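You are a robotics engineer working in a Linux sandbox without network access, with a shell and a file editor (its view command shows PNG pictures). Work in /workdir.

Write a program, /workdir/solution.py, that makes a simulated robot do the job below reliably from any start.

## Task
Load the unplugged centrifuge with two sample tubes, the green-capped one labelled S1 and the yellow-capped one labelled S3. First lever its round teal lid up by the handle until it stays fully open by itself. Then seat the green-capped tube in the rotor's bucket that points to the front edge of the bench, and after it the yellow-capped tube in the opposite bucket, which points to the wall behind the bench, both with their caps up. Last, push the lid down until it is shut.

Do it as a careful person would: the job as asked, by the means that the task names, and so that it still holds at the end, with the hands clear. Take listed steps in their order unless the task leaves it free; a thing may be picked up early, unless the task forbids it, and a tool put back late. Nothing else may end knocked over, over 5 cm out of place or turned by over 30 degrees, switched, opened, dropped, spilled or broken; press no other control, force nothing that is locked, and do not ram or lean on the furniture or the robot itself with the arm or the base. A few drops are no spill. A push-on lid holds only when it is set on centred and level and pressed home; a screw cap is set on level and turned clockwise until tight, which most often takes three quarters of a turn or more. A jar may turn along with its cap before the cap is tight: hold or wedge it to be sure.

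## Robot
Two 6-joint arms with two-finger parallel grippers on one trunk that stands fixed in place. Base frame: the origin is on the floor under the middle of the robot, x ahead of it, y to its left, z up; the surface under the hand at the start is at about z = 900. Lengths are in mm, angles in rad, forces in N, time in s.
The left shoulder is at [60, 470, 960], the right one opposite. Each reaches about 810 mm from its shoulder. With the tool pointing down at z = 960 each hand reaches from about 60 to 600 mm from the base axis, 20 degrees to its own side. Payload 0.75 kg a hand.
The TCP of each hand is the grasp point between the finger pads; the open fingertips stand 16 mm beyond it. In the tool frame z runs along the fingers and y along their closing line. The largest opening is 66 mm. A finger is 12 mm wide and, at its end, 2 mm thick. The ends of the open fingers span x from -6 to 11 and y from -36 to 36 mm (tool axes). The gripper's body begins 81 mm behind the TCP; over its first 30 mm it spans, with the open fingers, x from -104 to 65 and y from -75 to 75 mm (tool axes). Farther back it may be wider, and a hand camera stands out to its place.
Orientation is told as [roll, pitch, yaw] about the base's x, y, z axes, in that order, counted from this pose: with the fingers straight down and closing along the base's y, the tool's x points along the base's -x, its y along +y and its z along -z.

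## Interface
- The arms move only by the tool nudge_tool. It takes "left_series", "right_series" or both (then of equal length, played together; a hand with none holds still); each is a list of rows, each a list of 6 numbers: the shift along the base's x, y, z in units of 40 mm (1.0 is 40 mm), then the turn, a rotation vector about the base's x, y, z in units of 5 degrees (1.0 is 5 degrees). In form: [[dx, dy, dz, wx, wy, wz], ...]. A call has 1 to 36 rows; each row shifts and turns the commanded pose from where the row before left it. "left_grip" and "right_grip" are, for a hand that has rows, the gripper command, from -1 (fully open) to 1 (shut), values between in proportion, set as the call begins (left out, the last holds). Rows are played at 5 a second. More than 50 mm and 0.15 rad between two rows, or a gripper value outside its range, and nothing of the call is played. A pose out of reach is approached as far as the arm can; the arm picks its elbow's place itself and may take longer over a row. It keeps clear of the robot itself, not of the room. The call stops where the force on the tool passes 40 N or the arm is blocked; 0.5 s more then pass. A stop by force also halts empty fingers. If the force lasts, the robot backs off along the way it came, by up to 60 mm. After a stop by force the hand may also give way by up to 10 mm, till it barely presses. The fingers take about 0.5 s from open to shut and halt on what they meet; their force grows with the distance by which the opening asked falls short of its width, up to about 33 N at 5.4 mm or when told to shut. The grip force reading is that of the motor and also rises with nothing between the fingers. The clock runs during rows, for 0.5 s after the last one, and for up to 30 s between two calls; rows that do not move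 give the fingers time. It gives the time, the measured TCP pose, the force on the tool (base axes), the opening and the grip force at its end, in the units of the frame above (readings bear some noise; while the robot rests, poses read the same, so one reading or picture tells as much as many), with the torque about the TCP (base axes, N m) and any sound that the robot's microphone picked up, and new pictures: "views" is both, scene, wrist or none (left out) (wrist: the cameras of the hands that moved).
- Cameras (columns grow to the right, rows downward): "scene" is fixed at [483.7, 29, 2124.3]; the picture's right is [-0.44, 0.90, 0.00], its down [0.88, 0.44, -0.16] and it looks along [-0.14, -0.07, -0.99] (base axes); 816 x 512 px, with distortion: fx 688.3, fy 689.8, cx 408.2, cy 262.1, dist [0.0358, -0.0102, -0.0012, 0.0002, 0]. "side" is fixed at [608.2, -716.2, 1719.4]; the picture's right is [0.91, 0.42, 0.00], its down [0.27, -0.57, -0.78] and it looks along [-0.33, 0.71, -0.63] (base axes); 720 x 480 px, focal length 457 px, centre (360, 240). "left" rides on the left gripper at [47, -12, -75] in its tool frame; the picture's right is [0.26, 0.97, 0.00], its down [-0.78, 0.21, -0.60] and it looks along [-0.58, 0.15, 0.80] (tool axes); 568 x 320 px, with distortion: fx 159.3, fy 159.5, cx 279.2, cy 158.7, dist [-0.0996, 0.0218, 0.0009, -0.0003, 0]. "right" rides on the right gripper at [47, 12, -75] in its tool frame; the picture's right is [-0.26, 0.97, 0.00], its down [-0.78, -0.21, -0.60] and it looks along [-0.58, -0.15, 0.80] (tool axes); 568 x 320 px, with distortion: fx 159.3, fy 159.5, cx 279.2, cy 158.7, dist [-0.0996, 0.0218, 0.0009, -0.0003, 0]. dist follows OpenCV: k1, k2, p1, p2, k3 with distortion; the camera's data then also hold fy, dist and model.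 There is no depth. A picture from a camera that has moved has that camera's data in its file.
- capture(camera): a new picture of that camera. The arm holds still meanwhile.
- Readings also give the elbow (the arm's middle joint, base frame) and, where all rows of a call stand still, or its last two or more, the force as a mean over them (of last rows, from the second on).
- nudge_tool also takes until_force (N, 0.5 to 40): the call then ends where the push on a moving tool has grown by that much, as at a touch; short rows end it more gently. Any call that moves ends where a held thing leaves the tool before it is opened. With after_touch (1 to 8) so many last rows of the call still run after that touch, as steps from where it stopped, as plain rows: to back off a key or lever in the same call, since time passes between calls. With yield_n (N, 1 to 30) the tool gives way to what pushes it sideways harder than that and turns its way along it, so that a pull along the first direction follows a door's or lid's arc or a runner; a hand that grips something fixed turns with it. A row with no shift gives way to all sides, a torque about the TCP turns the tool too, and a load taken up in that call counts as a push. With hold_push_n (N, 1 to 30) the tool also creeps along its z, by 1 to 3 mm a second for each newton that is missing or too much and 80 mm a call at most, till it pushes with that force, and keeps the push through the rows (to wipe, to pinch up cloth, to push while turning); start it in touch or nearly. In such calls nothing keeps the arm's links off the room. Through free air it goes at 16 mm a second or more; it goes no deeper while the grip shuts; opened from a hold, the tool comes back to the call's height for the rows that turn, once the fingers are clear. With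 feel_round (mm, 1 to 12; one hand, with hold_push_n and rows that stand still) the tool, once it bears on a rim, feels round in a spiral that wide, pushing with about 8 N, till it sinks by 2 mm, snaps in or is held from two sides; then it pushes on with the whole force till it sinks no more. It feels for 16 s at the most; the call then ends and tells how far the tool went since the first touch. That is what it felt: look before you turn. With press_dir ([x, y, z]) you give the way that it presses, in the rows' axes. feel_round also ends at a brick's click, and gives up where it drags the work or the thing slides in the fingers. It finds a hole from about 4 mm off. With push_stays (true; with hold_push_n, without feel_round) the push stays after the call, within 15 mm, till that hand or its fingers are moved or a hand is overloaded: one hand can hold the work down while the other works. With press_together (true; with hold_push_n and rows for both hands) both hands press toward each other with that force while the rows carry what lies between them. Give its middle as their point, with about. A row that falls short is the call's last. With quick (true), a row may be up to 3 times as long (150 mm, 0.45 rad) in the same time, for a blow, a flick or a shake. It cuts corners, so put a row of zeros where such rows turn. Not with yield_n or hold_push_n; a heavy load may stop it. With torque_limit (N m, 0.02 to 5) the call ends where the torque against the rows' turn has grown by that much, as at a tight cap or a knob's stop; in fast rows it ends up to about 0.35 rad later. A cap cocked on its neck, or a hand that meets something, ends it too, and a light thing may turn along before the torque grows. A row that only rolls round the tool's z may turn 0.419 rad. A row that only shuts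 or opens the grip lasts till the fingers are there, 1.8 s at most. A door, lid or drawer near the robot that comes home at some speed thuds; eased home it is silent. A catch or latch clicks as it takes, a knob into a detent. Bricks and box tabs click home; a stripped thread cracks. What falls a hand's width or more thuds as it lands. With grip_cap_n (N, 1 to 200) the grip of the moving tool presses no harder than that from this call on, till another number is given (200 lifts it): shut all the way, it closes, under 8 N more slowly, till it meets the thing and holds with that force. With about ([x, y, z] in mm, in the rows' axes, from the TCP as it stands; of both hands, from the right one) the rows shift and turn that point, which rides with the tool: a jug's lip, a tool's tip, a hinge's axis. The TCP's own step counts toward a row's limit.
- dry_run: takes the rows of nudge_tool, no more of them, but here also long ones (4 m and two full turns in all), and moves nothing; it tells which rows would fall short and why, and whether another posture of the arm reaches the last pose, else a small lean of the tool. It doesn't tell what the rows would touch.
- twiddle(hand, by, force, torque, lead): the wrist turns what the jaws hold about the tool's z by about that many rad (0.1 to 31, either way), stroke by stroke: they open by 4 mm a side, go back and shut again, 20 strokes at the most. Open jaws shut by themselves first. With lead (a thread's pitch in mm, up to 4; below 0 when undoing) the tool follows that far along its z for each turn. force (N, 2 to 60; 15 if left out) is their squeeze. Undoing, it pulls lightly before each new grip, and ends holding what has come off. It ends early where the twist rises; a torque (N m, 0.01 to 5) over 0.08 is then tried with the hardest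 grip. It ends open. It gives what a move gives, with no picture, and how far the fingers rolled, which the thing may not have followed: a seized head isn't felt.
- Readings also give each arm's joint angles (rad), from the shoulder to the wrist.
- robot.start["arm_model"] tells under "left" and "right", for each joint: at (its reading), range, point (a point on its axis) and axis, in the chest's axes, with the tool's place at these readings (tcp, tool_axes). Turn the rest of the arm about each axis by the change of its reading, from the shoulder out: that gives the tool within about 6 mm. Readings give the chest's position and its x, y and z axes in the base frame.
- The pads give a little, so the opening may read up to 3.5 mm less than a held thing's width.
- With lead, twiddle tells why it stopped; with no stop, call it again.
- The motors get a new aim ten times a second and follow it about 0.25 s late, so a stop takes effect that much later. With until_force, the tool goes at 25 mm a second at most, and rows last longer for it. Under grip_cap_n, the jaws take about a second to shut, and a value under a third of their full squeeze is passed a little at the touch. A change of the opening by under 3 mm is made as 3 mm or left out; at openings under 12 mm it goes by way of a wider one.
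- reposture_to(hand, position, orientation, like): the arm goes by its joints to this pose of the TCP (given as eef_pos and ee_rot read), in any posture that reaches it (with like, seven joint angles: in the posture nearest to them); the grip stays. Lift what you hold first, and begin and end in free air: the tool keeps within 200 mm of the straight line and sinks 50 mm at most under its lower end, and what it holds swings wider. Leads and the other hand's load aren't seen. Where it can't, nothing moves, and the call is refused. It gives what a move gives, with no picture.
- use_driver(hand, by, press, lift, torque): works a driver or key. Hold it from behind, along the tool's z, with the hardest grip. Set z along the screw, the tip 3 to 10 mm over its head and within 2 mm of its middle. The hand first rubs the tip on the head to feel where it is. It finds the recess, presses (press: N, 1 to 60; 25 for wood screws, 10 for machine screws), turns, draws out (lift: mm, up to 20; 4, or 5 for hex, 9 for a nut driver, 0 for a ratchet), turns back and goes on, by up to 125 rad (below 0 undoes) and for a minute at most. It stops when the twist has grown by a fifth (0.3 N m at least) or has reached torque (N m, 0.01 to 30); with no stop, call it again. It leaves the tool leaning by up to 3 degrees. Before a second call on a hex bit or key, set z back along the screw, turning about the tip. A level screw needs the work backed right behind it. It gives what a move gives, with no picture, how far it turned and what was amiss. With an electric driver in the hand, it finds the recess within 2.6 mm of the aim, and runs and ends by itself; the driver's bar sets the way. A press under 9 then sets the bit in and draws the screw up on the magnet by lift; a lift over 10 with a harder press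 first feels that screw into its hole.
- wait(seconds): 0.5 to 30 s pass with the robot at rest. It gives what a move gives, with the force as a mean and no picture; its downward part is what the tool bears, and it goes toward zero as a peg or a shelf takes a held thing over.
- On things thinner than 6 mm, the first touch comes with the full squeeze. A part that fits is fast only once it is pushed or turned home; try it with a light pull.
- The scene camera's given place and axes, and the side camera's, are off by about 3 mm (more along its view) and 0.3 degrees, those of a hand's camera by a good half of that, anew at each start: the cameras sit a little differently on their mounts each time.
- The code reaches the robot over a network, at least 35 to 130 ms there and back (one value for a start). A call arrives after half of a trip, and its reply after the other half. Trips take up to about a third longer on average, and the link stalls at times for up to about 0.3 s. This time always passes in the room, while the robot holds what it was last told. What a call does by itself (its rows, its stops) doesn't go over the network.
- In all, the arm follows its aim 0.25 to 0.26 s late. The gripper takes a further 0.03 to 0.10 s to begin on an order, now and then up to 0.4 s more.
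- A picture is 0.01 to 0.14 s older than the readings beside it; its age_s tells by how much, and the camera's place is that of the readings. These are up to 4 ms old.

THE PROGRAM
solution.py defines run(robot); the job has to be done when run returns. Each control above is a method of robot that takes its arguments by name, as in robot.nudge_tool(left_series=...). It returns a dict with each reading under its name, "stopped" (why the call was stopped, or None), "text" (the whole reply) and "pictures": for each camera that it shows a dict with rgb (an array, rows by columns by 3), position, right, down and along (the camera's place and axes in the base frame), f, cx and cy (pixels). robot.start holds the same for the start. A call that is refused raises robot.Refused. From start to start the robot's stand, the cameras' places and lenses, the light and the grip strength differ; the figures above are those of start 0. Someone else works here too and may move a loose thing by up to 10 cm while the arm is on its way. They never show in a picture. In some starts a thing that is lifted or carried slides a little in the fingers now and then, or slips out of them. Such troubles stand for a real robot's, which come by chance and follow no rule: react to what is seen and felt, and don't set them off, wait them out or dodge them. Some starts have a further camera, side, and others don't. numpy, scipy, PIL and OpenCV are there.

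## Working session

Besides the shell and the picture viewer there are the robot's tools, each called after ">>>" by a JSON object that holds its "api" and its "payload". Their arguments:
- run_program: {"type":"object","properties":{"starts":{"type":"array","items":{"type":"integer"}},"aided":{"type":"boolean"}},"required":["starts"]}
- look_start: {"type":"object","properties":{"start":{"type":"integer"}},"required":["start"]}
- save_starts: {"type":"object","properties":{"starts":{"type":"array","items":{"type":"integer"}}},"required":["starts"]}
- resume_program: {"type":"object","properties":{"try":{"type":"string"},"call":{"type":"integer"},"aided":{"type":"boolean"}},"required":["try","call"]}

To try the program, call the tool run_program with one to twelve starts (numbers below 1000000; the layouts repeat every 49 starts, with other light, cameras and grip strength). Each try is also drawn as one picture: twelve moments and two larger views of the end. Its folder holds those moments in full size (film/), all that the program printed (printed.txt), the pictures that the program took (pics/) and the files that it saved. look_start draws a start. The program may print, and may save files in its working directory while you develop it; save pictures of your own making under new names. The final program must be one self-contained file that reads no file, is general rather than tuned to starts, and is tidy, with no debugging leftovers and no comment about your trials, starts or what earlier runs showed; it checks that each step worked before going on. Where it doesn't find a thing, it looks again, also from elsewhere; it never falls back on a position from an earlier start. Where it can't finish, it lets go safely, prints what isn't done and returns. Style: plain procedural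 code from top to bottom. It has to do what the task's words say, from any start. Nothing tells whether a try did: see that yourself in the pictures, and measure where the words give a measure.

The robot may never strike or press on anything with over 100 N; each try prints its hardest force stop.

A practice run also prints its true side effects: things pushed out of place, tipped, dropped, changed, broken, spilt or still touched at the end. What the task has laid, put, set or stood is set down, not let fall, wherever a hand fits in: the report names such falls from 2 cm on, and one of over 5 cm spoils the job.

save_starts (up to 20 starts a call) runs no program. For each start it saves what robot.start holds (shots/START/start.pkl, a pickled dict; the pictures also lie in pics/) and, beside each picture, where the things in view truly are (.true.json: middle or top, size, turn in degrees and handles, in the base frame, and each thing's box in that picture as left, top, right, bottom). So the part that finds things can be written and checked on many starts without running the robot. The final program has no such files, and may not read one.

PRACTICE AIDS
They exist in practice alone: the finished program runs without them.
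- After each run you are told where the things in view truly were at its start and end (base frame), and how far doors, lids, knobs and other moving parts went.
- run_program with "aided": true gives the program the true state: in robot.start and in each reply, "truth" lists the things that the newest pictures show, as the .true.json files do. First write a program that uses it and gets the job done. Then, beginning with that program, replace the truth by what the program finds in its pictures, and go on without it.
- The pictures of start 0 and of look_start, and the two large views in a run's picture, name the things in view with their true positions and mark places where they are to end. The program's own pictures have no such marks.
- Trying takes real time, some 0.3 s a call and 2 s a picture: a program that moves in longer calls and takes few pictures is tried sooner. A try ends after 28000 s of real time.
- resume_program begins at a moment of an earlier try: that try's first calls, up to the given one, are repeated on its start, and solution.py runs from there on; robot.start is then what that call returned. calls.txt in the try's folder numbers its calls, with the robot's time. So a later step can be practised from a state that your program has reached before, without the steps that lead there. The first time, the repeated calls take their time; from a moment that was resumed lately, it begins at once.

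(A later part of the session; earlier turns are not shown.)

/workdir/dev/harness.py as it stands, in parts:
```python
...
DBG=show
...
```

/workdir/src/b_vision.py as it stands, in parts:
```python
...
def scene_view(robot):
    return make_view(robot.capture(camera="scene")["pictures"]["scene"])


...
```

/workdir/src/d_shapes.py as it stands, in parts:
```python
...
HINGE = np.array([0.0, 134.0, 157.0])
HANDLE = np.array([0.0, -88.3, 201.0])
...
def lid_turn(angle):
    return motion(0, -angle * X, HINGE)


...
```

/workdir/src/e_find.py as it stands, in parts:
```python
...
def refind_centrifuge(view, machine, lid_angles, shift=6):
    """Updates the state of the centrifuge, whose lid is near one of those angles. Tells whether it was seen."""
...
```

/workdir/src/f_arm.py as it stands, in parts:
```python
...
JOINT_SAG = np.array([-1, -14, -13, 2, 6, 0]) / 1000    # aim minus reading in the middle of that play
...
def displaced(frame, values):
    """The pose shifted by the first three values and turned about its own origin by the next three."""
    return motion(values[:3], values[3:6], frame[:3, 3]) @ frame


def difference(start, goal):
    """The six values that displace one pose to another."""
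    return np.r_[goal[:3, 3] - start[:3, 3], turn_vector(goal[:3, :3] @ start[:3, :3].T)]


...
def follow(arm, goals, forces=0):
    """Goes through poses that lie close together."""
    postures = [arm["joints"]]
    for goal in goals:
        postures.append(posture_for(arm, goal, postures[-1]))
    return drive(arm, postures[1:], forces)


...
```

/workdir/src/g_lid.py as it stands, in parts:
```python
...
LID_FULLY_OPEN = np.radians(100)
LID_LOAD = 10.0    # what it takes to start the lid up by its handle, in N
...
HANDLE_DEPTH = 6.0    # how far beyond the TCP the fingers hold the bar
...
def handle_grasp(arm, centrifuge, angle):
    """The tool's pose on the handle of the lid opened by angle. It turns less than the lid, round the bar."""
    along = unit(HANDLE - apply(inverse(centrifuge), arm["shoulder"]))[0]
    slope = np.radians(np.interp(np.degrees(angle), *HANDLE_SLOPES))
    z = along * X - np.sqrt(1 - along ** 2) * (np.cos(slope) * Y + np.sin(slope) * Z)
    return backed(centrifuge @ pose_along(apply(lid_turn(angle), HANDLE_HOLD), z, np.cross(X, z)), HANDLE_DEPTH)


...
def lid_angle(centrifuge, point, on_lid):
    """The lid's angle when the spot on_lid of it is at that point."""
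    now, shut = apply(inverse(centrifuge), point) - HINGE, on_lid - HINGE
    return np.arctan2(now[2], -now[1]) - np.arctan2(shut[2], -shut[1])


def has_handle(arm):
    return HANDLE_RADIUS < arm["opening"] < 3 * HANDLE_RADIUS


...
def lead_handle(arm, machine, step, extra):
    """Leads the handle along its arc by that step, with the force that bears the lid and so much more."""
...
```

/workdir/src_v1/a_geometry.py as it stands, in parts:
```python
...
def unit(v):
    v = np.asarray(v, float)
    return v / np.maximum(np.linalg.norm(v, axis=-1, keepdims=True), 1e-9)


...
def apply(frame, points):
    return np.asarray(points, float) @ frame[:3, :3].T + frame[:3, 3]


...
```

```bash
cd /workdir && cat build.py dev/harness.py dev/full.py dev/p9.py; cat pr.sh; ls runs | tail -30; ls runs/023_start26 ; ls runs/023_start26/.. | wc -l
```

```text
import sys,glob,pickle
s=''.join(open(f).read()+'\n' for f in sorted(glob.glob('/workdir/src/*.py'))).rstrip('\n')+'\n'
if len(sys.argv)>1:
    s+=open('/workdir/dev/harness.py').read()+'AM0='+repr(pickle.load(open('/workdir/shots/0/start.pkl','rb'))['arm_model'])+'\n'
    for a in sys.argv[1:]: s+=('STATE='+repr(open(a,'rb').read())+'\n') if a.endswith('.pkl') else open(f'/workdir/dev/{a}.py').read()
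else: s=''.join(l for l in s.splitlines(True) if not l.lstrip().startswith('DBG'))
open('/workdir/solution.py','w').write(s); compile(s,'s','exec')

# ======== development harness
import pickle, time, traceback
np.set_printoptions(precision=1,suppress=True,linewidth=200)
VERB=True;LOG=[];DEV={'truth':{}, 'n':0}
class Spy:
    def __init__(s,r):
        s.r=r;s.start=dict(r.start)
        if 'arm_model' not in s.start: s.start['arm_model']=AM0
        s.note('start',{},s.start)
    def note(s,name,kw,rep):
        for t in rep.get('truth',[]) or []: DEV['truth'].setdefault(t['name'],[])
        if rep.get('truth'):
            for n in set(t['name'] for t in rep['truth']): DEV['truth'][n]=[t for t in rep['truth'] if t['name']==n]
        DEV['last']=rep
        if 'left_eef_pos' in rep: DEV['read']=rep
        LOG.append((DEV['n'],name,kw,{k:v for k,v in rep.items() if k!='pictures'}))
        snd=[l for l in rep['text'].split('\n') if 'sound' in l or 'hear' in l or 'microph' in l]
        if rep.get('stopped') or snd: print('  [%d] t=%s'%(DEV['n'],rep.get('time')),rep.get('stopped') or '',snd or '')
    def __getattr__(s,name):
        f=getattr(s.r,name)
        if name=='Refused' or not callable(f): return f
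        def g(**kw):
            rep=f(**kw);DEV['n']+=1;s.note(name,kw,rep);return rep
        return g
def truth(n): return DEV['truth'].get(n,[])
def show(arm,goal=None,tag=''):
    d=difference(goal,arm['pose']) if goal is not None else np.zeros(6)
    print('[%d]'%DEV['n'],tag,arm['hand'][0],'t',DEV['read']['time'],arm['pose'][:3,3],*(('err',d[:3],np.degrees(d[3:])) if goal is not None else ()),'F',np.round(DEV['read'][arm['hand']+'_wrist_force']),'gap',arm['opening'],'q',np.round(arm['joints'],2).tolist())
DBG=show
def checkpoint(name,**kw):
    st={k:({a:b for a,b in v.items() if a!='robot'} if isinstance(v,dict) else v) for k,v in kw.items()}
    pickle.dump(st,open('state_%s.pkl'%name,'wb'));print('CHECKPOINT',name,DEV['n'])
def restored(robot):
    st=pickle.loads(STATE)
    for v in st.values():
        if isinstance(v,dict) and 'hand' in v: v['robot']=robot
    return st
_believe=believe
def believe(arm,tool):
    d=difference(arm['pose'],tool);_believe(arm,tool)
    if VERB: print('    believe',arm['hand'][0],d[:3],np.degrees(d[3:]),'offsets',np.degrees(arm['offsets']),arm['error'][:3])
if 'run' in globals(): main=run
def run(robot):
    t=time.time()
    try: main(Spy(robot))
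    except Exception: print(traceback.format_exc())
    pickle.dump(LOG,open('log.pkl','wb'))
    print('real',round(time.time()-t),'calls',DEV['n'])
    print('\n'*3000)
_fit=fit_outlines
def fit_outlines(outlines,spread,searches=2):
    f=_fit(outlines,spread,searches)
    if searches and DEV['n']:
        ims={}
        for view,edges in outlines(f['values']):
            k=id(view['rgb']);s=2
            if k not in ims:
                im=view['rgb'][:,:,::-1].copy();im[view['hidden']>0]=im[view['hidden']>0]*0.85+(25,0,0)
                ims[k]=cv2.resize(im.clip(0,255).astype('uint8'),None,fx=s,fy=s,interpolation=cv2.INTER_CUBIC)
            px,n,w=traced(view,edges);ok=(w>0)&in_sight(view,px[None])[0]
            for u in (px[ok]+.5)*s-.5: cv2.circle(ims[k],tuple(np.round(u*16).astype(int).tolist()),10,(0,0,255),-1,cv2.LINE_AA,4)
        DEV['k']=DEV.get('k',0)+1
        for i,im in enumerate(ims.values()):
            cv2.putText(im,'%d share %.2f sup %.0f'%(DEV['n'],f['share'],f['support']),(420,400),0,0.6,(0,255,255),1)
            cv2.imwrite('fit_%03d_%03d_%d.jpg'%(DEV['n'],DEV['k'],i),im,[1,92])
        if VERB: print('    fit[%d] share %.2f sup %.0f'%(DEV['n'],f['share'],f['support']),f['values']/spread)
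    return f
def tr(tag=''):
    print('   TRUTH',tag,[(t['centre'],t['tilt']) for t in truth('tube cap') if t['centre'][2]>945],[t['centre'] for t in truth('sample tube') if t['centre'][2]>945],[(t['centre'],t['now']) for t in truth('centrifuge rotor')])
def gripped(arm,view,outline,tube,hold,share):
    d=inverse(arm['hold'])@hold;pv=apply(inverse(arm['hold']),PAD)
    print('    hold[%d] %s share %.2f slid'%(DEV['n'],arm['hand'][0],share),apply(d,pv)-pv,np.degrees(turn_vector(d[:3,:3])),'cap',hold[:3,3],'tilt %.1f'%np.degrees(np.arctan2(-hold[0,2],-hold[2,2])))
    v,edges=outline(seen_from(hold,view),tube['colour']);im=cv2.resize(view['rgb'][:,:,::-1].clip(0,255).astype('uint8'),None,fx=2,fy=2,interpolation=cv2.INTER_CUBIC)
    px,n,w=traced(v,edges);ok=(w>0)&in_sight(v,px[None])[0];DEV['k']=DEV.get('k',0)+1
    for u in (px[ok]+.5)*2-.5: cv2.circle(im,tuple(np.round(u*16).astype(int).tolist()),10,(0,0,255),-1,cv2.LINE_AA,4)
    cv2.imwrite('fit_%03d_%03d_0.jpg'%(DEV['n'],DEV['k']),im,[1,92])

def main(robot):
    L=make_arm(robot,'left');M={};print(open_lid(L,M),np.degrees(M['lid']))
#!/bin/bash
grep . /workdir/runs/$1/printed.txt | tr -s ' ' | tr -d ',' | cut -c1-${2:-170}
021_start12
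021_start14
021_start15
021_start16
021_start17
021_start18
021_start21
021_start23
021_start24
021_start3
021_start50
022_start21
022_start24
022_start50
023_start25
023_start26
023_start27
023_start28
023_start29
023_start52
023_start55
023_start68
024_start29
025_start29
026_start29
027_start29
028_start14
028_start24
028_start29
028_start50
calls.txt
film
film.png
fit_001_001_0.jpg
fit_001_002_0.jpg
fit_004_003_0.jpg
fit_006_004_0.jpg
fit_013_005_0.jpg
fit_015_006_0.jpg
fit_017_007_0.jpg
fit_019_008_0.jpg
fit_023_009_0.jpg
fit_023_010_0.jpg
fit_028_011_0.jpg
fit_031_012_0.jpg
fit_032_013_0.jpg
fit_032_014_0.jpg
fit_034_015_0.jpg
fit_034_016_0.jpg
fit_037_017_0.jpg
fit_037_018_0.jpg
fit_046_019_0.jpg
fit_047_020_0.jpg
fit_050_021_0.jpg
fit_051_022_0.jpg
fit_056_023_0.jpg
fit_057_024_0.jpg
fit_064_025_0.jpg
fit_064_026_0.jpg
fit_068_027_0.jpg
fit_068_028_0.jpg
fit_070_029_0.jpg
fit_070_030_0.jpg
fit_072_031_0.jpg
fit_074_032_0.jpg
fit_076_033_0.jpg
fit_077_034_0.jpg
fit_086_035_0.jpg
fit_089_036_0.jpg
fit_090_037_0.jpg
fit_090_038_0.jpg
fit_092_039_0.jpg
fit_092_040_0.jpg
fit_096_041_0.jpg
fit_096_042_0.jpg
fit_103_043_0.jpg
fit_104_044_0.jpg
fit_107_045_0.jpg
fit_108_046_0.jpg
fit_113_047_0.jpg
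fit_114_048_0.jpg
fit_116_049_0.jpg
fit_117_050_0.jpg
fit_119_051_0.jpg
fit_120_052_0.jpg
fit_127_053_0.jpg
fit_127_054_0.jpg
fit_132_055_0.jpg
fit_132_056_0.jpg
fit_134_057_0.jpg
fit_134_058_0.jpg
fit_136_059_0.jpg
fit_138_060_0.jpg
fit_140_061_0.jpg
fit_141_062_0.jpg
fit_150_063_0.jpg
fit_150_064_0.jpg
fit_154_065_0.jpg
fit_165_066_0.jpg
fit_165_067_0.jpg
log.pkl
pics
printed.txt
solution.py
state_green.pkl
state_shut.pkl
state_yellow.pkl
73
```

```bash
cd /workdir && sed -n '/^def handle_grasp/,/^def pass_over_lid/p' runs/023_start26/solution.py | sed -n '/^def grasp_handle/,$p'; for s in 14 24 29 50; do echo == $s; ./pr.sh 028_start$s 150 | grep -v 'fit\[' | sed 's/ q \[.*//' | head -45; done
```

```text
def grasp_handle(arm, machine):
    grasp, lid = handle_grasp(arm, machine["body"], machine["lid"]), machine["body"] @ lid_turn(machine["lid"])
    grip(arm, FULL_OPENING)
    for height in (25, 60):
        swing(arm, raised(backed(grasp, 100), height))
        if locate_hand(arm, look(arm), lid_outline, lid):
            break
    else:
        return False
    settle(arm, raised(backed(grasp, 45), 10), 20, 4)
    if not locate_hand(arm, look(arm), lid_outline, lid):
        return False
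    grip(arm, 28)
    settle(arm, raised(grasp, 2), 10, 2.5)
    grip(arm, 0, 25)
    return has_handle(arm)


def lifting_force(centrifuge, angle):
    """The force on the handle that bears the lid at that angle."""
    way = (centrifuge @ lid_turn(angle))[:3, :3] @ unit(np.cross(HANDLE - HINGE, X))
    return LID_LOAD * max(np.cos(angle), 0) * way


def lever_lid(arm, machine):
    """Leads the handle along its arc until the lid is fully open or the handle is lost."""
    aim = begun = machine["lid"]
    body, arm["sag"] = machine["body"], JOINT_SAG.copy()
    for _ in range(16):
        lack = LID_FULLY_OPEN - machine["lid"]
        if lack < np.radians(0.7) or not has_handle(arm) or aim > LID_FULLY_OPEN + np.radians(5):
            break
        step = min(lack - 0.08, 0.6) if lack > 0.14 else min(lack, 0.05)
        angles = np.linspace(aim, aim + step, int(step / 0.02) + 2)[1:]
        forces = [min((angle - begun) / 0.06, 1) * lifting_force(body, angle) for angle in angles]
        stopped = follow(arm, [handle_grasp(arm, body, angle) for angle in angles], forces)
        aim, machine["lid"] = angles[-1], lid_angle(body, apply(arm["pose"], HANDLE_DEPTH * Z), HANDLE)
        if stopped:
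            aim = begun = machine["lid"]
        if machine["lid"] > np.radians(85):
            refind_centrifuge(scene_view(arm["robot"]), machine, [machine["lid"]])
        DBG(arm, None, 'aim %.1f lid %.1f' % (np.degrees(aim), np.degrees(machine["lid"])))


def pass_over_lid(arm, goal):
== 14
 believe l [ 1.2 -4.9 6.3] [ 1.3 -1.9 -1.7] offsets [ 0.2 0.1 -0.4 -0.4 -0.8 -2.3] [ 1.5 -1.8 1.1]
 believe l [-0.4 -0.4 0. ] [0. 0.5 0.1] offsets [ 0.2 0.1 -0.5 -0.2 -0.6 -2.2] [ 1.7 -2.1 1.4]
[10] aim 2.9 lid 2.5 extra 0.3 l t 19.8 [ 526.5 -34.3 1113.8] F [-14. 7. -18.] gap 9.8
[11] aim 5.3 lid 6.1 extra -0.2 l t 21.1 [ 528.5 -30.3 1127.6] F [-13. 5. -19.] gap 9.8
[12] aim 12.2 lid 13.8 extra -1.2 l t 23.1 [ 530.7 -19.3 1156.1] F [ 15. -28. 6.] gap 9.8
[13] aim 27.7 lid 29.9 extra -2.6 l t 26.5 [ 532.2 15.8 1208.7] F [ 14. -26. 6.] gap 9.8
[14] aim 52.8 lid 54.8 extra -3.8 l t 31.5 [ 531.7 94.6 1267.4] F [ 19. -16. 4.] gap 9.8
[15] aim 77.7 lid 77.9 extra -3.9 l t 36.5 [ 529.8 184.7 1288.8] F [ 33. -14. 14.] gap 9.8
 [16] t=39.2 stopped in row 11 (left hand): the force on the tool passed its limit at 40 N (the readings are from after the stop); the commanded pose 
 believe l [-6.5 1.6 -6.3] [0. 0. 0.] offsets [ 0.2 -0.3 0.3 -0.4 -0.1 -2.2] [-2.4 -0.4 -0.8]
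[17] aim 95.4 lid 87.3 extra -3.9 l t 39.2 [ 523.2 221.6 1280.8] F [-8. 5. -7.] gap 9.8
 believe l [ 0.9 -0.8 -0.8] [0. 0. 0.] offsets [ 0.3 -0.2 0.3 -0.3 -0.2 -2.4] [-1.9 -0.7 -0.8]
[19] aim 95.4 lid 91.3 extra -1.5 l t 43.4 [ 522.8 237.3 1277.7] F [37. -9. 10.] gap 9.8
 believe l [-1.5 -0.8 0.7] [0. 0. 0.] offsets [ 0.4 -0.3 0.3 -0.4 -0.2 -2.3] [-2.5 -0.7 -0.8]
[21] aim 95.4 lid 91.4 extra 0.9 l t 47.0 [ 522.5 237.5 1277.7] F [ 5. -7. 6.] gap 9.8
 believe l [-0.1 0.3 0. ] [0. 0. 0.] offsets [ 0.3 -0.3 0.4 -0.4 -0.2 -2.3] [-2.6 -0.6 -0.8]
[23] aim 95.4 lid 91.9 extra 3.1 l t 50.2 [ 522.8 239.5 1277.2] F [ -3. -10. 6.] gap 9.8
 believe l [-3. 0.6 -1.3] [0. 0. 0.] offsets [ 0.3 -0.4 0.6 -0.5 0. -2.2] [-4.3 -0. -1.4]
[25] aim 95.4 lid 93.9 extra 4.1 l t 53.4 [ 523.6 247.1 1275.3] F [-10. -7. -0.] gap 9.8
 believe l [-4. -0.1 -1.5] [0. 0. 0.] offsets [ 0.3 -0.7 0.9 -0.7 0.3 -2.1] [-6.4 0.5 -2.1]
[27] aim 96.7 lid 96.1 extra 4.6 l t 56.4 [ 524. 255.7 1272.8] F [-20. -7. -5.] gap 9.8
 believe l [ 7. 2.5 -2. ] [0. 0. 0.] offsets [ 0. -0.2 0.8 -0.4 0.1 -2.5] [-3.4 0.3 -2. ]
[29] aim 99.0 lid 98.6 extra 5.2 l t 59.5 [ 534.8 265.6 1269.8] F [-16. -8. -1.] gap 9.8
 believe l [-1.4 1.6 -2. ] [0. 0. 0.] offsets [-0.2 -0.3 1. -0.4 0.3 -2.5] [-4.4 0.8 -2.6]
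[31] aim 100.6 lid 100.8 extra 5.3 l t 62.3 [ 538.3 274.1 1266.5] F [-26. -7. -6.] gap 9.8
 believe l [1.4 0.2 3.2] [-1.8 0.4 1.3] offsets [ 0. -0.3 1. 0.7 -0.7 -1.8] [-4.7 -0.3 -2.6]
 believe l [ 0.2 -1.4 1.5] [ 0.4 -0.2 -0.2] offsets [ 0.2 -0.3 0.8 0.6 -0.7 -2. ] [-4.1 -0.5 -2.1]
 believe l [-1.6 -1.1 1.6] [0. 0. 0.] offsets [ 0.3 -0.5 0.8 0.5 -0.7 -1.8] [-4.6 -0.6 -1.9]
[46] aim 100.0 lid 96.4 extra 2.0 l t 87.5 [ 540.8 264. 1272.5] F [-8. -3. 1.] gap 9.8
 believe l [-0.9 -0.2 0.1] [0. 0. 0.] offsets [ 0.3 -0.5 0.8 0.5 -0.7 -1.8] [-5. -0.6 -2. ]
[48] aim 99.2 lid 96.4 extra 3.6 l t 90.5 [ 540.3 264.3 1272.5] F [-20. -6. -0.] gap 9.8
 believe l [-0.2 -0. 0.2] [0. 0. 0.] offsets [ 0.3 -0.5 0.8 0.5 -0.7 -1.8] [-5.1 -0.6 -1.9]
[50] aim 99.3 lid 98.3 extra 3.9 l t 93.4 [ 546.2 273.1 1270.1] F [-6. -3. 2.] gap 9.8
 believe l [ 0.4 -0. -0.1] [0. 0. 0.] offsets [ 0.3 -0.5 0.8 0.5 -0.7 -1.8] [-4.9 -0.6 -1.9]
[52] aim 100.6 lid 100.0 extra 4.1 l t 96.7 [ 551.3 280.5 1267.8] F [-24. -4. -2.] gap 9.8
True 99.33480673002332
real 221 calls 59
== 24
 believe l [-13.4 -4.7 10.5] [ 1.1 -3.2 -1.4] offsets [ 1.5 -0.6 -0.3 -1.8 0. -1.2] [-3.5 1.1 0.2]
 believe l [ 0.5 1.4 -1.4] [-0.3 0.5 0.4] offsets [ 1.4 -0.6 -0.2 -1.7 0.1 -0.7] [-3.6 1.4 0. ]
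 [10] t=19.2 stopped in row 4 (left hand): the force on the tool passed its limit at 40 N (the readings are from after the stop); the commanded pose i
[10] aim 2.9 lid 2.5 extra 0.0 l t 19.2 [ 516.1 -27.9 1114. ] F [-10. 12. -7.] gap 9.8
[11] aim 5.3 lid 9.2 extra -2.3 l t 20.8 [ 519. -21. 1139.7] F [ 9. -19. 1.] gap 9.8
[12] aim 18.3 lid 22.3 extra -4.7 l t 23.7 [ 523.5 2.6 1186. ] F [ 19. -28. 7.] gap 9.0
[13] aim 44.5 lid 46.2 extra -5.8 l t 28.5 [ 522.4 69.2 1254.8] F [ 25. -18. 6.] gap 7.8
[14] aim 69.1 lid 68.2 extra -5.2 l t 33.5 [ 519.7 151.8 1289.1] F [ 34. -14. 10.] gap 7.5
 [15] t=37.4 stopped in row 17 (left hand): the force on the tool passed its limit at 40 N (the readings are from after the stop); the commanded pose 
[15] aim 91.1 lid 82.3 extra -5.2 l t 37.4 [ 519.4 209.9 1292.5] F [-8. 6. -7.] gap 7.2
 [16] t=38.9 stopped in row 5 (left hand): the force on the tool passed its limit at 40 N (the readings are from after the stop); the commanded pose i
[16] aim 95.4 lid 83.5 extra -5.2 l t 38.9 [ 519. 214.7 1292.6] F [-5. 3. -5.] gap 7.2
 [17] t=40.5 stopped in row 6 (left hand): the force on the tool passed its limit at 40 N (the readings are from after the stop); the commanded pose i
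 believe l [ -3. 14.1 -12.1] [0. 0. 0.] offsets [-0.1 -0.9 1.1 -1.9 1.4 -0.9] [-8.3 6.1 -3.8]
[18] aim 95.4 lid 88.8 extra -5.2 l t 40.5 [ 515.5 235.4 1279.6] F [-6. 4. -7.] gap 7.2
 [19] t=44.0 stopped in row 7 (left hand): the force on the tool passed its limit at 40 N (the readings are from after the stop); the commanded pose i
 believe l [ 1.1 0.3 -0.4] [0. 0. 0.] offsets [-0.1 -0.9 1.1 -1.8 1.4 -1. ] [-7.9 6.1 -3.8]
[20] aim 95.4 lid 89.9 extra -5.2 l t 44.0 [ 515.7 239.5 1278.9] F [ 0. 3. -4.] gap 7.2
 [21] t=47.2 stopped in row 6 (left hand): the force on the tool passed its limit at 40 N (the readings are from after the stop); the commanded pose i
 believe l [ 0.4 0.2 -0.1] [0. 0. 0.] offsets [-0.2 -0.8 1.1 -1.8 1.4 -1. ] [-7.7 6.1 -3.8]
[22] aim 95.4 lid 90.3 extra -5.2 l t 47.2 [ 515.7 241.1 1278.5] F [7. 1. 1.] gap 7.2
 [23] t=50.6 stopped in row 6 (left hand): the force on the tool passed its limit at 40 N (the readings are from after the stop); the commanded pose i
 believe l [ 0.5 -0.1 -0. ] [0. 0. 0.] offsets [-0.2 -0.8 1.1 -1.8 1.3 -1.1] [-7.5 6. -3.7]
[24] aim 95.4 lid 91.2 extra -5.2 l t 50.6 [ 515.6 244.9 1277.7] F [5. 1. 0.] gap 7.0
 [25] t=53.8 stopped in row 5 (left hand): the force on the tool passed its limit at 40 N (the readings are from after the stop); the commanded pose i
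 believe l [-0.2 0.3 0.1] [0. 0. 0.] offsets [-0.2 -0.8 1.1 -1.8 1.4 -1. ] [-7.6 6.1 -3.8]
[26] aim 95.4 lid 91.6 extra -5.2 l t 53.8 [ 515.2 246.1 1277.5] F [ 4. 0. -0.] gap 7.0
 [27] t=57.0 stopped in row 5 (left hand): the force on the tool passed its limit at 40 N (the readings are from after the stop); the commanded pose i
 believe l [-0.4 0.3 0. ] [0. 0. 0.] offsets [-0.2 -0.9 1.1 -1.8 1.4 -1. ] [-7.8 6.2 -3.8]
[28] aim 95.4 lid 92.3 extra -5.2 l t 57.0 [ 515.2 248.8 1276.9] F [-1. 0. -1.] gap 7.0
 believe l [ 0.8 -0.5 0.1] [0. 0. 0.] offsets [-0.2 -0.8 1.1 -1.8 1.3 -1. ] [-7.4 6. -3.7]
[30] aim 95.1 lid 91.5 extra -3.1 l t 60.0 [ 514.2 246. 1277.5] F [38. 1. 6.] gap 7.0
 [31] t=63.0 stopped in row 5 (left hand): the force on the tool passed its limit at 40 N (the readings are from after the stop); the commanded pose i
 believe l [-0.4 1.2 -0.1] [0. 0. 0.] offsets [-0.3 -0.9 1.1 -1.8 1.4 -1. ] [-7.7 6.3 -3.8]
[32] aim 95.4 lid 93.0 extra -3.1 l t 63.0 [ 515. 251.7 1276.2] F [-1. 1. -2.] gap 7.0
 believe l [ 0.7 -0.8 -0.4] [0. 0. 0.] offsets [-0.2 -0.8 1.1 -1.8 1.4 -1.1] [-7.3 6.1 -3.8]
[34] aim 95.9 lid 93.0 extra -1.4 l t 65.9 [ 514. 251.5 1276.2] F [25. -5. 2.] gap 7.0
 believe l [-0.3 0.1 0.4] [0. 0. 0.] offsets [-0.2 -0.8 1.1 -1.8 1.4 -1. ] [-7.4 6.1 -3.7]
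[36] aim 95.8 lid 93.6 extra -0.0 l t 68.9 [ 514.7 254. 1275.6] F [34. -6. 7.] gap 7.0
 believe l [-0.2 0.3 0.1] [0. 0. 0.] offsets [-0.3 -0.8 1.1 -1.8 1.4 -1. ] [-7.5 6.2 -3.7]
[38] aim 96.5 lid 94.2 extra 1.4 l t 71.9 [ 514.7 256.3 1274.9] F [27. -7. 6.] gap 7.0
 believe l [ 0.1 -0. -0.3] [0. 0. 0.] offsets [-0.3 -0.8 1.1 -1.8 1.4 -1. ] [-7.5 6.2 -3.8]
[40] aim 97.1 lid 95.1 extra 2.6 l t 74.8 [ 514.7 259.7 1274. ] F [22. -7. 4.] gap 7.0
 believe l [-0.4 0.5 0.1] [0. 0. 0.] offsets [-0.3 -0.9 1.1 -1.8 1.4 -1. ] [-7.8 6.4 -3.8]
[42] aim 98.0 lid 96.3 extra 3.7 l t 77.7 [ 514.6 264.2 1272.6] F [18. -9. 2.] gap 7.0
== 29
 believe l [ 8.9 3.9 -6.5] [ 4. 1.4 -0.9] offsets [-0.9 0.4 -0. 1. 1.3 -3.3] [ 3.6 -2.2 2. ]
 believe l [-0.7 -1.2 -1.2] [ 0.6 0.1 -0.3] offsets [-0.8 0.5 0. 1.1 1.5 -3.8] [ 3.9 -2.7 2.1]
[10] aim 2.9 lid 2.5 extra 0.2 l t 20.6 [ 524.4 -34.5 1113.7] F [ -8. -2. -13.] gap 9.8
[11] aim 5.4 lid 5.4 extra 0.2 l t 22.1 [ 525.9 -31.4 1124.8] F [ -3. -5. -12.] gap 9.8
[12] aim 10.9 lid 12.7 extra -1.0 l t 24.0 [ 527.7 -21.3 1151.6] F [ 12. -28. 4.] gap 9.8
[13] aim 25.5 lid 27.6 extra -2.3 l t 27.3 [ 529.5 10. 1200.6] F [ 14. -26. 5.] gap 9.8
[14] aim 50.5 lid 52.9 extra -3.7 l t 32.4 [ 531.2 88.4 1260.4] F [ 18. -15. 1.] gap 9.8
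[15] aim 75.9 lid 76.8 extra -4.3 l t 37.4 [ 528.5 178.9 1283.5] F [ 34. -14. 10.] gap 9.8
 believe l [-0.1 -7.9 -0.3] [0. 0. 0.] offsets [ 0.1 0.7 -0.1 1.3 1. -4.1] [ 5. -4.7 2.4]
[17] aim 95.4 lid 90.8 extra -2.6 l t 41.7 [ 518. 233.2 1278.2] F [34. -9. 11.] gap 9.9
 believe l [ 0.5 -0.4 0.3] [0. 0. 0.] offsets [ 0.1 0.7 -0.2 1.4 0.9 -4.1] [ 5.3 -4.9 2.5]
[19] aim 95.4 lid 93.0 extra -1.1 l t 45.5 [ 518.7 241.8 1276.3] F [29. -9. 8.] gap 9.8
 believe l [ 0.4 -0.4 -0.2] [0. 0. 0.] offsets [ 0.2 0.7 -0.2 1.4 0.9 -4.2] [ 5.6 -5.1 2.5]
[21] aim 95.8 lid 94.0 extra -0.1 l t 48.6 [ 519.5 245.8 1275.2] F [24. -8. 6.] gap 9.8
 believe l [ 0.6 -0.4 0.1] [0. 0. 0.] offsets [ 0.2 0.8 -0.2 1.4 0.8 -4.2] [ 5.9 -5.3 2.6]
[23] aim 96.9 lid 95.2 extra 0.9 l t 51.7 [ 520. 250.3 1273.9] F [22. -7. 6.] gap 9.8
 believe l [-0.1 -0.3 0.2] [0. 0. 0.] offsets [ 0.2 0.8 -0.3 1.4 0.8 -4.2] [ 5.9 -5.3 2.6]
[25] aim 98.0 lid 96.4 extra 1.8 l t 54.9 [ 520.2 254.9 1272.6] F [20. -7. 4.] gap 9.8
 believe l [ 0.2 -0.8 0.3] [0. 0. 0.] offsets [ 0.3 0.8 -0.3 1.4 0.7 -4.2] [ 6.2 -5.6 2.8]
[27] aim 99.3 lid 98.1 extra 2.4 l t 58.1 [ 520.5 261.3 1270.4] F [17. -8. 6.] gap 9.8
 believe l [-0.3 -0. -0.2] [0. 0. 0.] offsets [ 0.3 0.8 -0.3 1.4 0.8 -4.2] [ 6. -5.5 2.7]
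[29] aim 100.6 lid 99.6 extra 3.0 l t 61.3 [ 520.3 266.7 1268.4] F [16. -8. 6.] gap 9.8
True 99.6296320577588
real 152 calls 36
== 50
 believe l [-24.9 -14.3 14.6] [ 2.5 -4.5 -7.7] offsets [ 2.2 -1. -0.2 1.6 -1.3 -7.7] [-4.3 3.5 0.2]
 believe l [-0.8 -2.4 -1.5] [-0.7 0.5 0.4] offsets [ 2.4 -0.9 -0.1 1.8 -1.3 -6.8] [-4. 2.8 0.1]
[10] aim 2.9 lid 4.6 extra -1.1 l t 20.0 [ 562.3 13. 1121.5] F [-16. 7. -17.] gap 9.9
[11] aim 9.2 lid 11.0 extra -2.2 l t 22.3 [ 563.1 20.9 1145.7] F [ 2. -14. -4.] gap 9.7
[12] aim 22.1 lid 25.0 extra -4.0 l t 25.6 [ 565.8 47.6 1194. ] F [ 4. -14. -4.] gap 9.7
[13] aim 47.9 lid 49.5 extra -4.9 l t 30.6 [ 566. 117.7 1262.9] F [ 16. -16. 7.] gap 9.9
[14] aim 72.4 lid 69.9 extra -3.4 l t 35.7 [ 564.9 196. 1297.2] F [ 23. -11. 13.] gap 9.9
 believe l [ -1.6 -1. -22.4] [0. 0. 0.] offsets [ 2.4 -0.6 1.6 2.1 -0.9 -8.1] [-7.4 3.6 -5.3]
[16] aim 92.8 lid 88.9 extra -0.3 l t 40.7 [ 564.4 271.8 1279.5] F [25. -5. 18.] gap 9.9
 believe l [ 1.7 -0.1 0.7] [0. 0. 0.] offsets [ 2.4 -0.5 1.5 2.1 -1. -8.2] [-6.4 3.4 -4.9]
[18] aim 95.4 lid 93.4 extra 0.8 l t 44.4 [ 566. 289.2 1275.9] F [22. -4. 7.] gap 9.9
 believe l [-0. 0.2 -0.1] [0. 0. 0.] offsets [ 2.4 -0.5 1.5 2.1 -1. -8.2] [-6.4 3.5 -4.9]
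[20] aim 96.3 lid 94.7 extra 1.8 l t 47.5 [ 566.2 294. 1274.6] F [19. -5. 5.] gap 9.9
 believe l [-0.6 -0.3 -0.1] [0. 0. 0.] offsets [ 2.4 -0.5 1.6 2.1 -1. -8.1] [-6.8 3.5 -5. ]
[22] aim 97.5 lid 96.2 extra 2.6 l t 50.5 [ 566. 299.8 1272.8] F [16. -6. 4.] gap 9.9
 believe l [-0.4 0.1 -0.9] [0. 0. 0.] offsets [ 2.4 -0.6 1.6 2.1 -0.9 -8.2] [-7.1 3.6 -5.3]
[24] aim 99.1 lid 98.1 extra 3.3 l t 53.6 [ 565.9 307. 1270.4] F [13. -6. 5.] gap 9.9
 believe l [ 0.4 -0.2 -0.2] [0. 0. 0.] offsets [ 2.4 -0.5 1.6 2.1 -0.9 -8.2] [-6.9 3.5 -5.3]
[26] aim 100.6 lid 99.8 extra 3.7 l t 56.6 [ 566.2 313.4 1268.1] F [10. -7. 2.] gap 9.9
True 99.9437110573709
real 146 calls 33
```

```bash
cd /workdir && for s in 26 28 52; do echo == $s; ./pr.sh 023_start$s 170 | grep -v 'fit\[' | grep -v believe | sed -n '1,/CHECKPOINT/p' | head -25; done
```

```text
== 26
[10] aim 34.4 lid 35.4 l t 25.1 [ 529. 31.4 1223.6] F [ 5. -15. 1.] gap 9.8 q [0.73 0.28 1.2 0.22 0.28 1.21]
[11] aim 68.8 lid 70.3 l t 32.1 [ 530. 153.7 1285.4] F [ 14. -14. 5.] gap 9.8 q [0.47 0.03 1.46 1.37 0.35 0.25]
[13] aim 93.9 lid 92.5 l t 37.3 [ 529.1 251.1 1283.2] F [25. -6. 12.] gap 9.8 q [0.21 -0.09 1.66 1.77 0.61 -0.05]
[15] aim 96.8 lid 95.7 l t 40.4 [ 528.8 263.6 1280.2] F [26. -6. 11.] gap 9.8 q [0.18 -0.1 1.69 1.8 0.64 -0.07]
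[17] aim 99.6 lid 98.3 l t 43.4 [ 528.8 273.7 1276.5] F [22. -5. 11.] gap 9.8 q [0.15 -0.1 1.71 1.84 0.68 -0.1]
[19] aim 101.4 lid 99.5 l t 46.4 [ 528.9 278.4 1274.9] F [18. -5. 9.] gap 9.8 q [0.13 -0.1 1.72 1.84 0.7 -0.1]
CHECKPOINT green 26
== 28
[10] aim 34.4 lid 35.0 l t 25.5 [ 522.8 28.8 1222.7] F [ 9. -20. 4.] gap 9.9 q [0.75 0.29 1.18 0.12 0.31 1.25]
[11] aim 68.8 lid 69.1 l t 32.5 [ 522.9 148.2 1283.1] F [ 12. -14. 5.] gap 9.9 q [0.5 0.04 1.45 1.27 0.33 0.28]
[13] aim 95.1 lid 95.8 l t 38.0 [ 522.7 249. 1277.4] F [23. -8. 8.] gap 9.9 q [0.23 -0.08 1.67 1.73 0.6 -0.07]
[15] aim 97.9 lid 98.6 l t 41.3 [ 522.8 260.2 1273.7] F [23. -8. 7.] gap 9.9 q [0.19 -0.09 1.7 1.75 0.63 -0.08]
[17] aim 99.3 lid 99.8 l t 44.4 [ 522.7 264.7 1272.3] F [23. -7. 8.] gap 9.9 q [0.18 -0.09 1.71 1.78 0.65 -0.11]
CHECKPOINT green 24
== 52
[10] aim 34.4 lid 34.8 l t 25.8 [ 426.6 27.9 1221.7] F [ 5. -13. -1.] gap 9.9 q [0.84 0.04 1.5 0.29 0.26 1.16]
[11] aim 68.8 lid 69.9 l t 32.9 [ 427.6 150.4 1282.8] F [ 13. -14. 5.] gap 9.9 q [0.55 -0.23 1.75 1.45 0.38 0.18]
[13] aim 94.3 lid 94.4 l t 38.3 [ 426.8 249.4 1278.5] F [23. -8. 9.] gap 9.9 q [0.22 -0.36 1.95 1.76 0.71 -0.04]
[15] aim 97.1 lid 97.1 l t 41.5 [ 426.7 259.7 1275.6] F [25. -7. 8.] gap 9.9 q [0.18 -0.37 1.97 1.8 0.75 -0.07]
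[17] aim 100.0 lid 100.0 l t 44.5 [ 426.8 271.2 1271.6] F [24. -6. 8.] gap 9.9 q [0.14 -0.37 1.99 1.81 0.8 -0.09]
CHECKPOINT green 24
```

```bash
cd /workdir && for r in 023 024 025 026 027; do echo == $r; ./pr.sh ${r}_start29 120 | grep -v 'fit\[' | grep -v believe | sed 's/ q \[.*//; s/(left hand).*//' | sed -n '1,/CHECKPOINT/p' | head -9; done; diff <(sed -n '/^def lifting_force\|^def lead_handle\|^def lever_lid/,/^def pass_over/p' runs/026_start29/solution.py) <(sed -n '/^def lifting_force\|^def lead_handle\|^def lever_lid/,/^def pass_over/p' runs/027_start29/solution.py)
```

```text
== 023
 [10] t=21.6 stopped in row 10 
[10] aim 3.8 lid 3.8 l t 21.6 [ 523.8 -33. 1118.7] F [-2. 4. -4.] gap 9.8
 [11] t=23.2 stopped in row 5 
[11] aim 4.4 lid 4.4 l t 23.2 [ 524.6 -32.2 1121.1] F [-4. 8. -8.] gap 9.8
 [12] t=25.3 stopped in row 6 
[12] aim 7.8 lid 7.8 l t 25.3 [ 527.9 -28.4 1133.5] F [-6. 10. -9.] gap 9.8
 [13] t=26.4 stopped in row 3 
[13] aim 7.0 lid 7.0 l t 26.4 [ 527.5 -29.1 1130.6] F [ -8. 14. -12.] gap 9.8
 [14] t=28.1 stopped in row 5 
== 024
grasp True
held aim 0.0 lid 0.0 out 6 up 6 side -1 T 0.6 lag [-7 4 12 -25] [0.58 0.89 0.66] 
push 9 0 aim 2.3 lid 1.8 out -30 up -7 side -6 T -0.2 lag [-27 -57 -8 -39] [0.57 0.88 0.67] 
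push 9 0 aim 4.6 lid 3.5 out -21 up -8 side -6 T -0.3 lag [-29 -59 -13 -32] [0.57 0.86 0.69] 
push 9 0 aim 8.0 lid 7.7 out 22 up -7 side -9 T 0.8 lag [-35 -60 11 -47] [0.54 0.89 0.65] 
push 9 0 aim 12.6 lid 12.4 out 21 up -9 side -10 T 0.8 lag [-40 -55 4 -40] [0.48 0.96 0.56] 
push 9 0 aim 18.3 lid 18.1 out 18 up -7 side -9 T 0.9 lag [-43 -53 2 -34] [0.42 1.04 0.45] 
push 9 0 aim 25.8 lid 25.3 out 16 up -8 side -10 T 0.8 lag [-49 -54 13 -44] [0.35 1.12 0.34] 
down aim 3.4 lid 4.3 out 9 up 4 side 2 T 0.4 lag [-1 10 17 -8] [0.56 0.87 0.67] 
== 025
grasp True
held aim 0.0 lid -0.2 out 4 up 6 side -0 T 0.6 lag [-8 4 6 -17] [0.58 0.9 0.65] 
 [10] t=20.7 stopped in row 5 
y2 aim 0.0 lid 3.5 out 1 up 1 side -1 T -0.1 lag [0 -9 94 -109] [0.59 0.81 0.74] STOP
 slope 48.5 [-14.6 -0.5 0.1] 9.8 20.7
y2 aim 0.0 lid 9.6 out -37 up -1 side 1 T -0.5 lag [11 -14 189 -206] [0.59 0.72 0.84] 
 slope 49.4 [-14.6 -0.1 0. ] 9.8 22.3
 [12] t=23.5 stopped in row 3 
y2 aim 0.0 lid 11.6 out 19 up 1 side -0 T 0.5 lag [14 -21 230 -241] [0.6 0.68 0.88] STOP
== 026
grasp True
held aim 0.0 lid 0.2 out -2 up 5 side -2 T 0.6 lag [-6 6 8 -21] [0.54 0.98 0.55] 
 [10] t=22.1 stopped in row 14 
push 6 8 row 14 aim 22.9 lid 11.9 out -15 up -0 side 2 T -0.5 lag [1 14 13 -6] [0.45 1.09 0.34] STOP
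 down aim 3.4 lid 8.1 out 4 up -3 side 6 T -0.7 lag [11 25 27 16] [0.5 0.99 0.49] 
 down aim -0.3 lid 1.5 out 33 up -5 side 3 T 0.3 lag [11 21 29 17] [0.54 0.98 0.52] 
 gap 8.0
 [13] t=30.1 stopped in row 13 
push 6 4 row 13 aim 22.9 lid 8.9 out -20 up 0 side 3 T -0.5 lag [1 14 13 -6] [0.48 1.04 0.4] STOP
== 027
grasp True
held aim 0.0 lid 0.1 out -5 up 7 side -0 T 0.6 lag [-8 7 6 -20] [0.54 0.98 0.55] 
 aim 2.3 lid 0.3 out 14 up -6 side -7 T 0.8 lag [-22 -57 18 -56] [0.54 0.99 0.53] 
 bar [ 1.2 -0.2 0. ] [1.3 0.5 0.9] -0.36 9.8 [0.69 0.46 0.34] [0.1]
 aim 4.6 lid 0.6 out 24 up -11 side -8 T 0.8 lag [-25 -62 5 -41] [0.53 1.02 0.49] 
 bar [ 1.4 0.2 -0. ] [1.8 0.5 0.7] -0.35 9.8 [0.71 0.4 0.28] [0.3]
 aim 6.9 lid 0.7 out 27 up -13 side -9 T 0.8 lag [-28 -76 7 -40] [0.52 1.03 0.46] 
 bar [ 1.8 -0.1 0. ] [2.1 1.1 0.5] -0.32 9.8 [0.66 0.47 0.27] [0.4]
 [16] t=25.8 stopped in row 3 
```

```bash
cd /workdir && python - <<'E'
p='src/g_lid.py';s=open(p).read()
a=s.index('def lead_handle');b=s.index('def pass_over_lid')
s=s[:a]+'''def lead_handle(arm, centrifuge, start, step, afresh):
    """Leads the handle along its arc from that angle on, with the force that bears the lid."""
    goals, forces = [], []
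    stray = afresh * difference(handle_grasp(arm, centrifuge, start), arm["pose"])
    for part in np.linspace(0, 1, int(step / 0.02) + 2)[1:]:
        angle = start + part * step
        way = (centrifuge @ lid_turn(angle))[:3, :3] @ unit(np.cross(HANDLE - HINGE, X))
        goals.append(displaced(handle_grasp(arm, centrifuge, angle), (1 - part) * stray))
        forces.append(LID_LOAD * max(np.cos(angle), 0) * way)
    return follow(arm, goals, forces)


def lever_lid(arm, machine):
    """Raises the lid, in short steps at both ends of its way, until it is fully open or the handle is lost."""
    arm["sag"], aim, afresh = JOINT_SAG.copy(), machine["lid"], True
    for _ in range(24):
        lack = LID_FULLY_OPEN - machine["lid"]
        if lack < np.radians(0.7) or not has_handle(arm) or aim > min(machine["lid"] + 0.2, np.radians(105)):
            break
        step = min(lack - 0.08, np.clip(aim, 0.05, 0.6)) if lack > 0.14 else min(lack, 0.05)
        afresh = bool(lead_handle(arm, machine["body"], aim, step, afresh))
        machine["lid"] = lid_angle(machine["body"], apply(arm["pose"], HANDLE_DEPTH * Z), HANDLE)
        aim = machine["lid"] if afresh else aim + step
        if machine["lid"] > np.radians(85):
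            refind_centrifuge(scene_view(arm["robot"]), machine, [machine["lid"]])
        DBG(arm, None, 'aim %.1f lid %.1f' % (np.degrees(aim), np.degrees(machine["lid"])))


'''+s[b:]
open(p,'w').write(s)
E
python build.py p9
```

```text
(no output)
```

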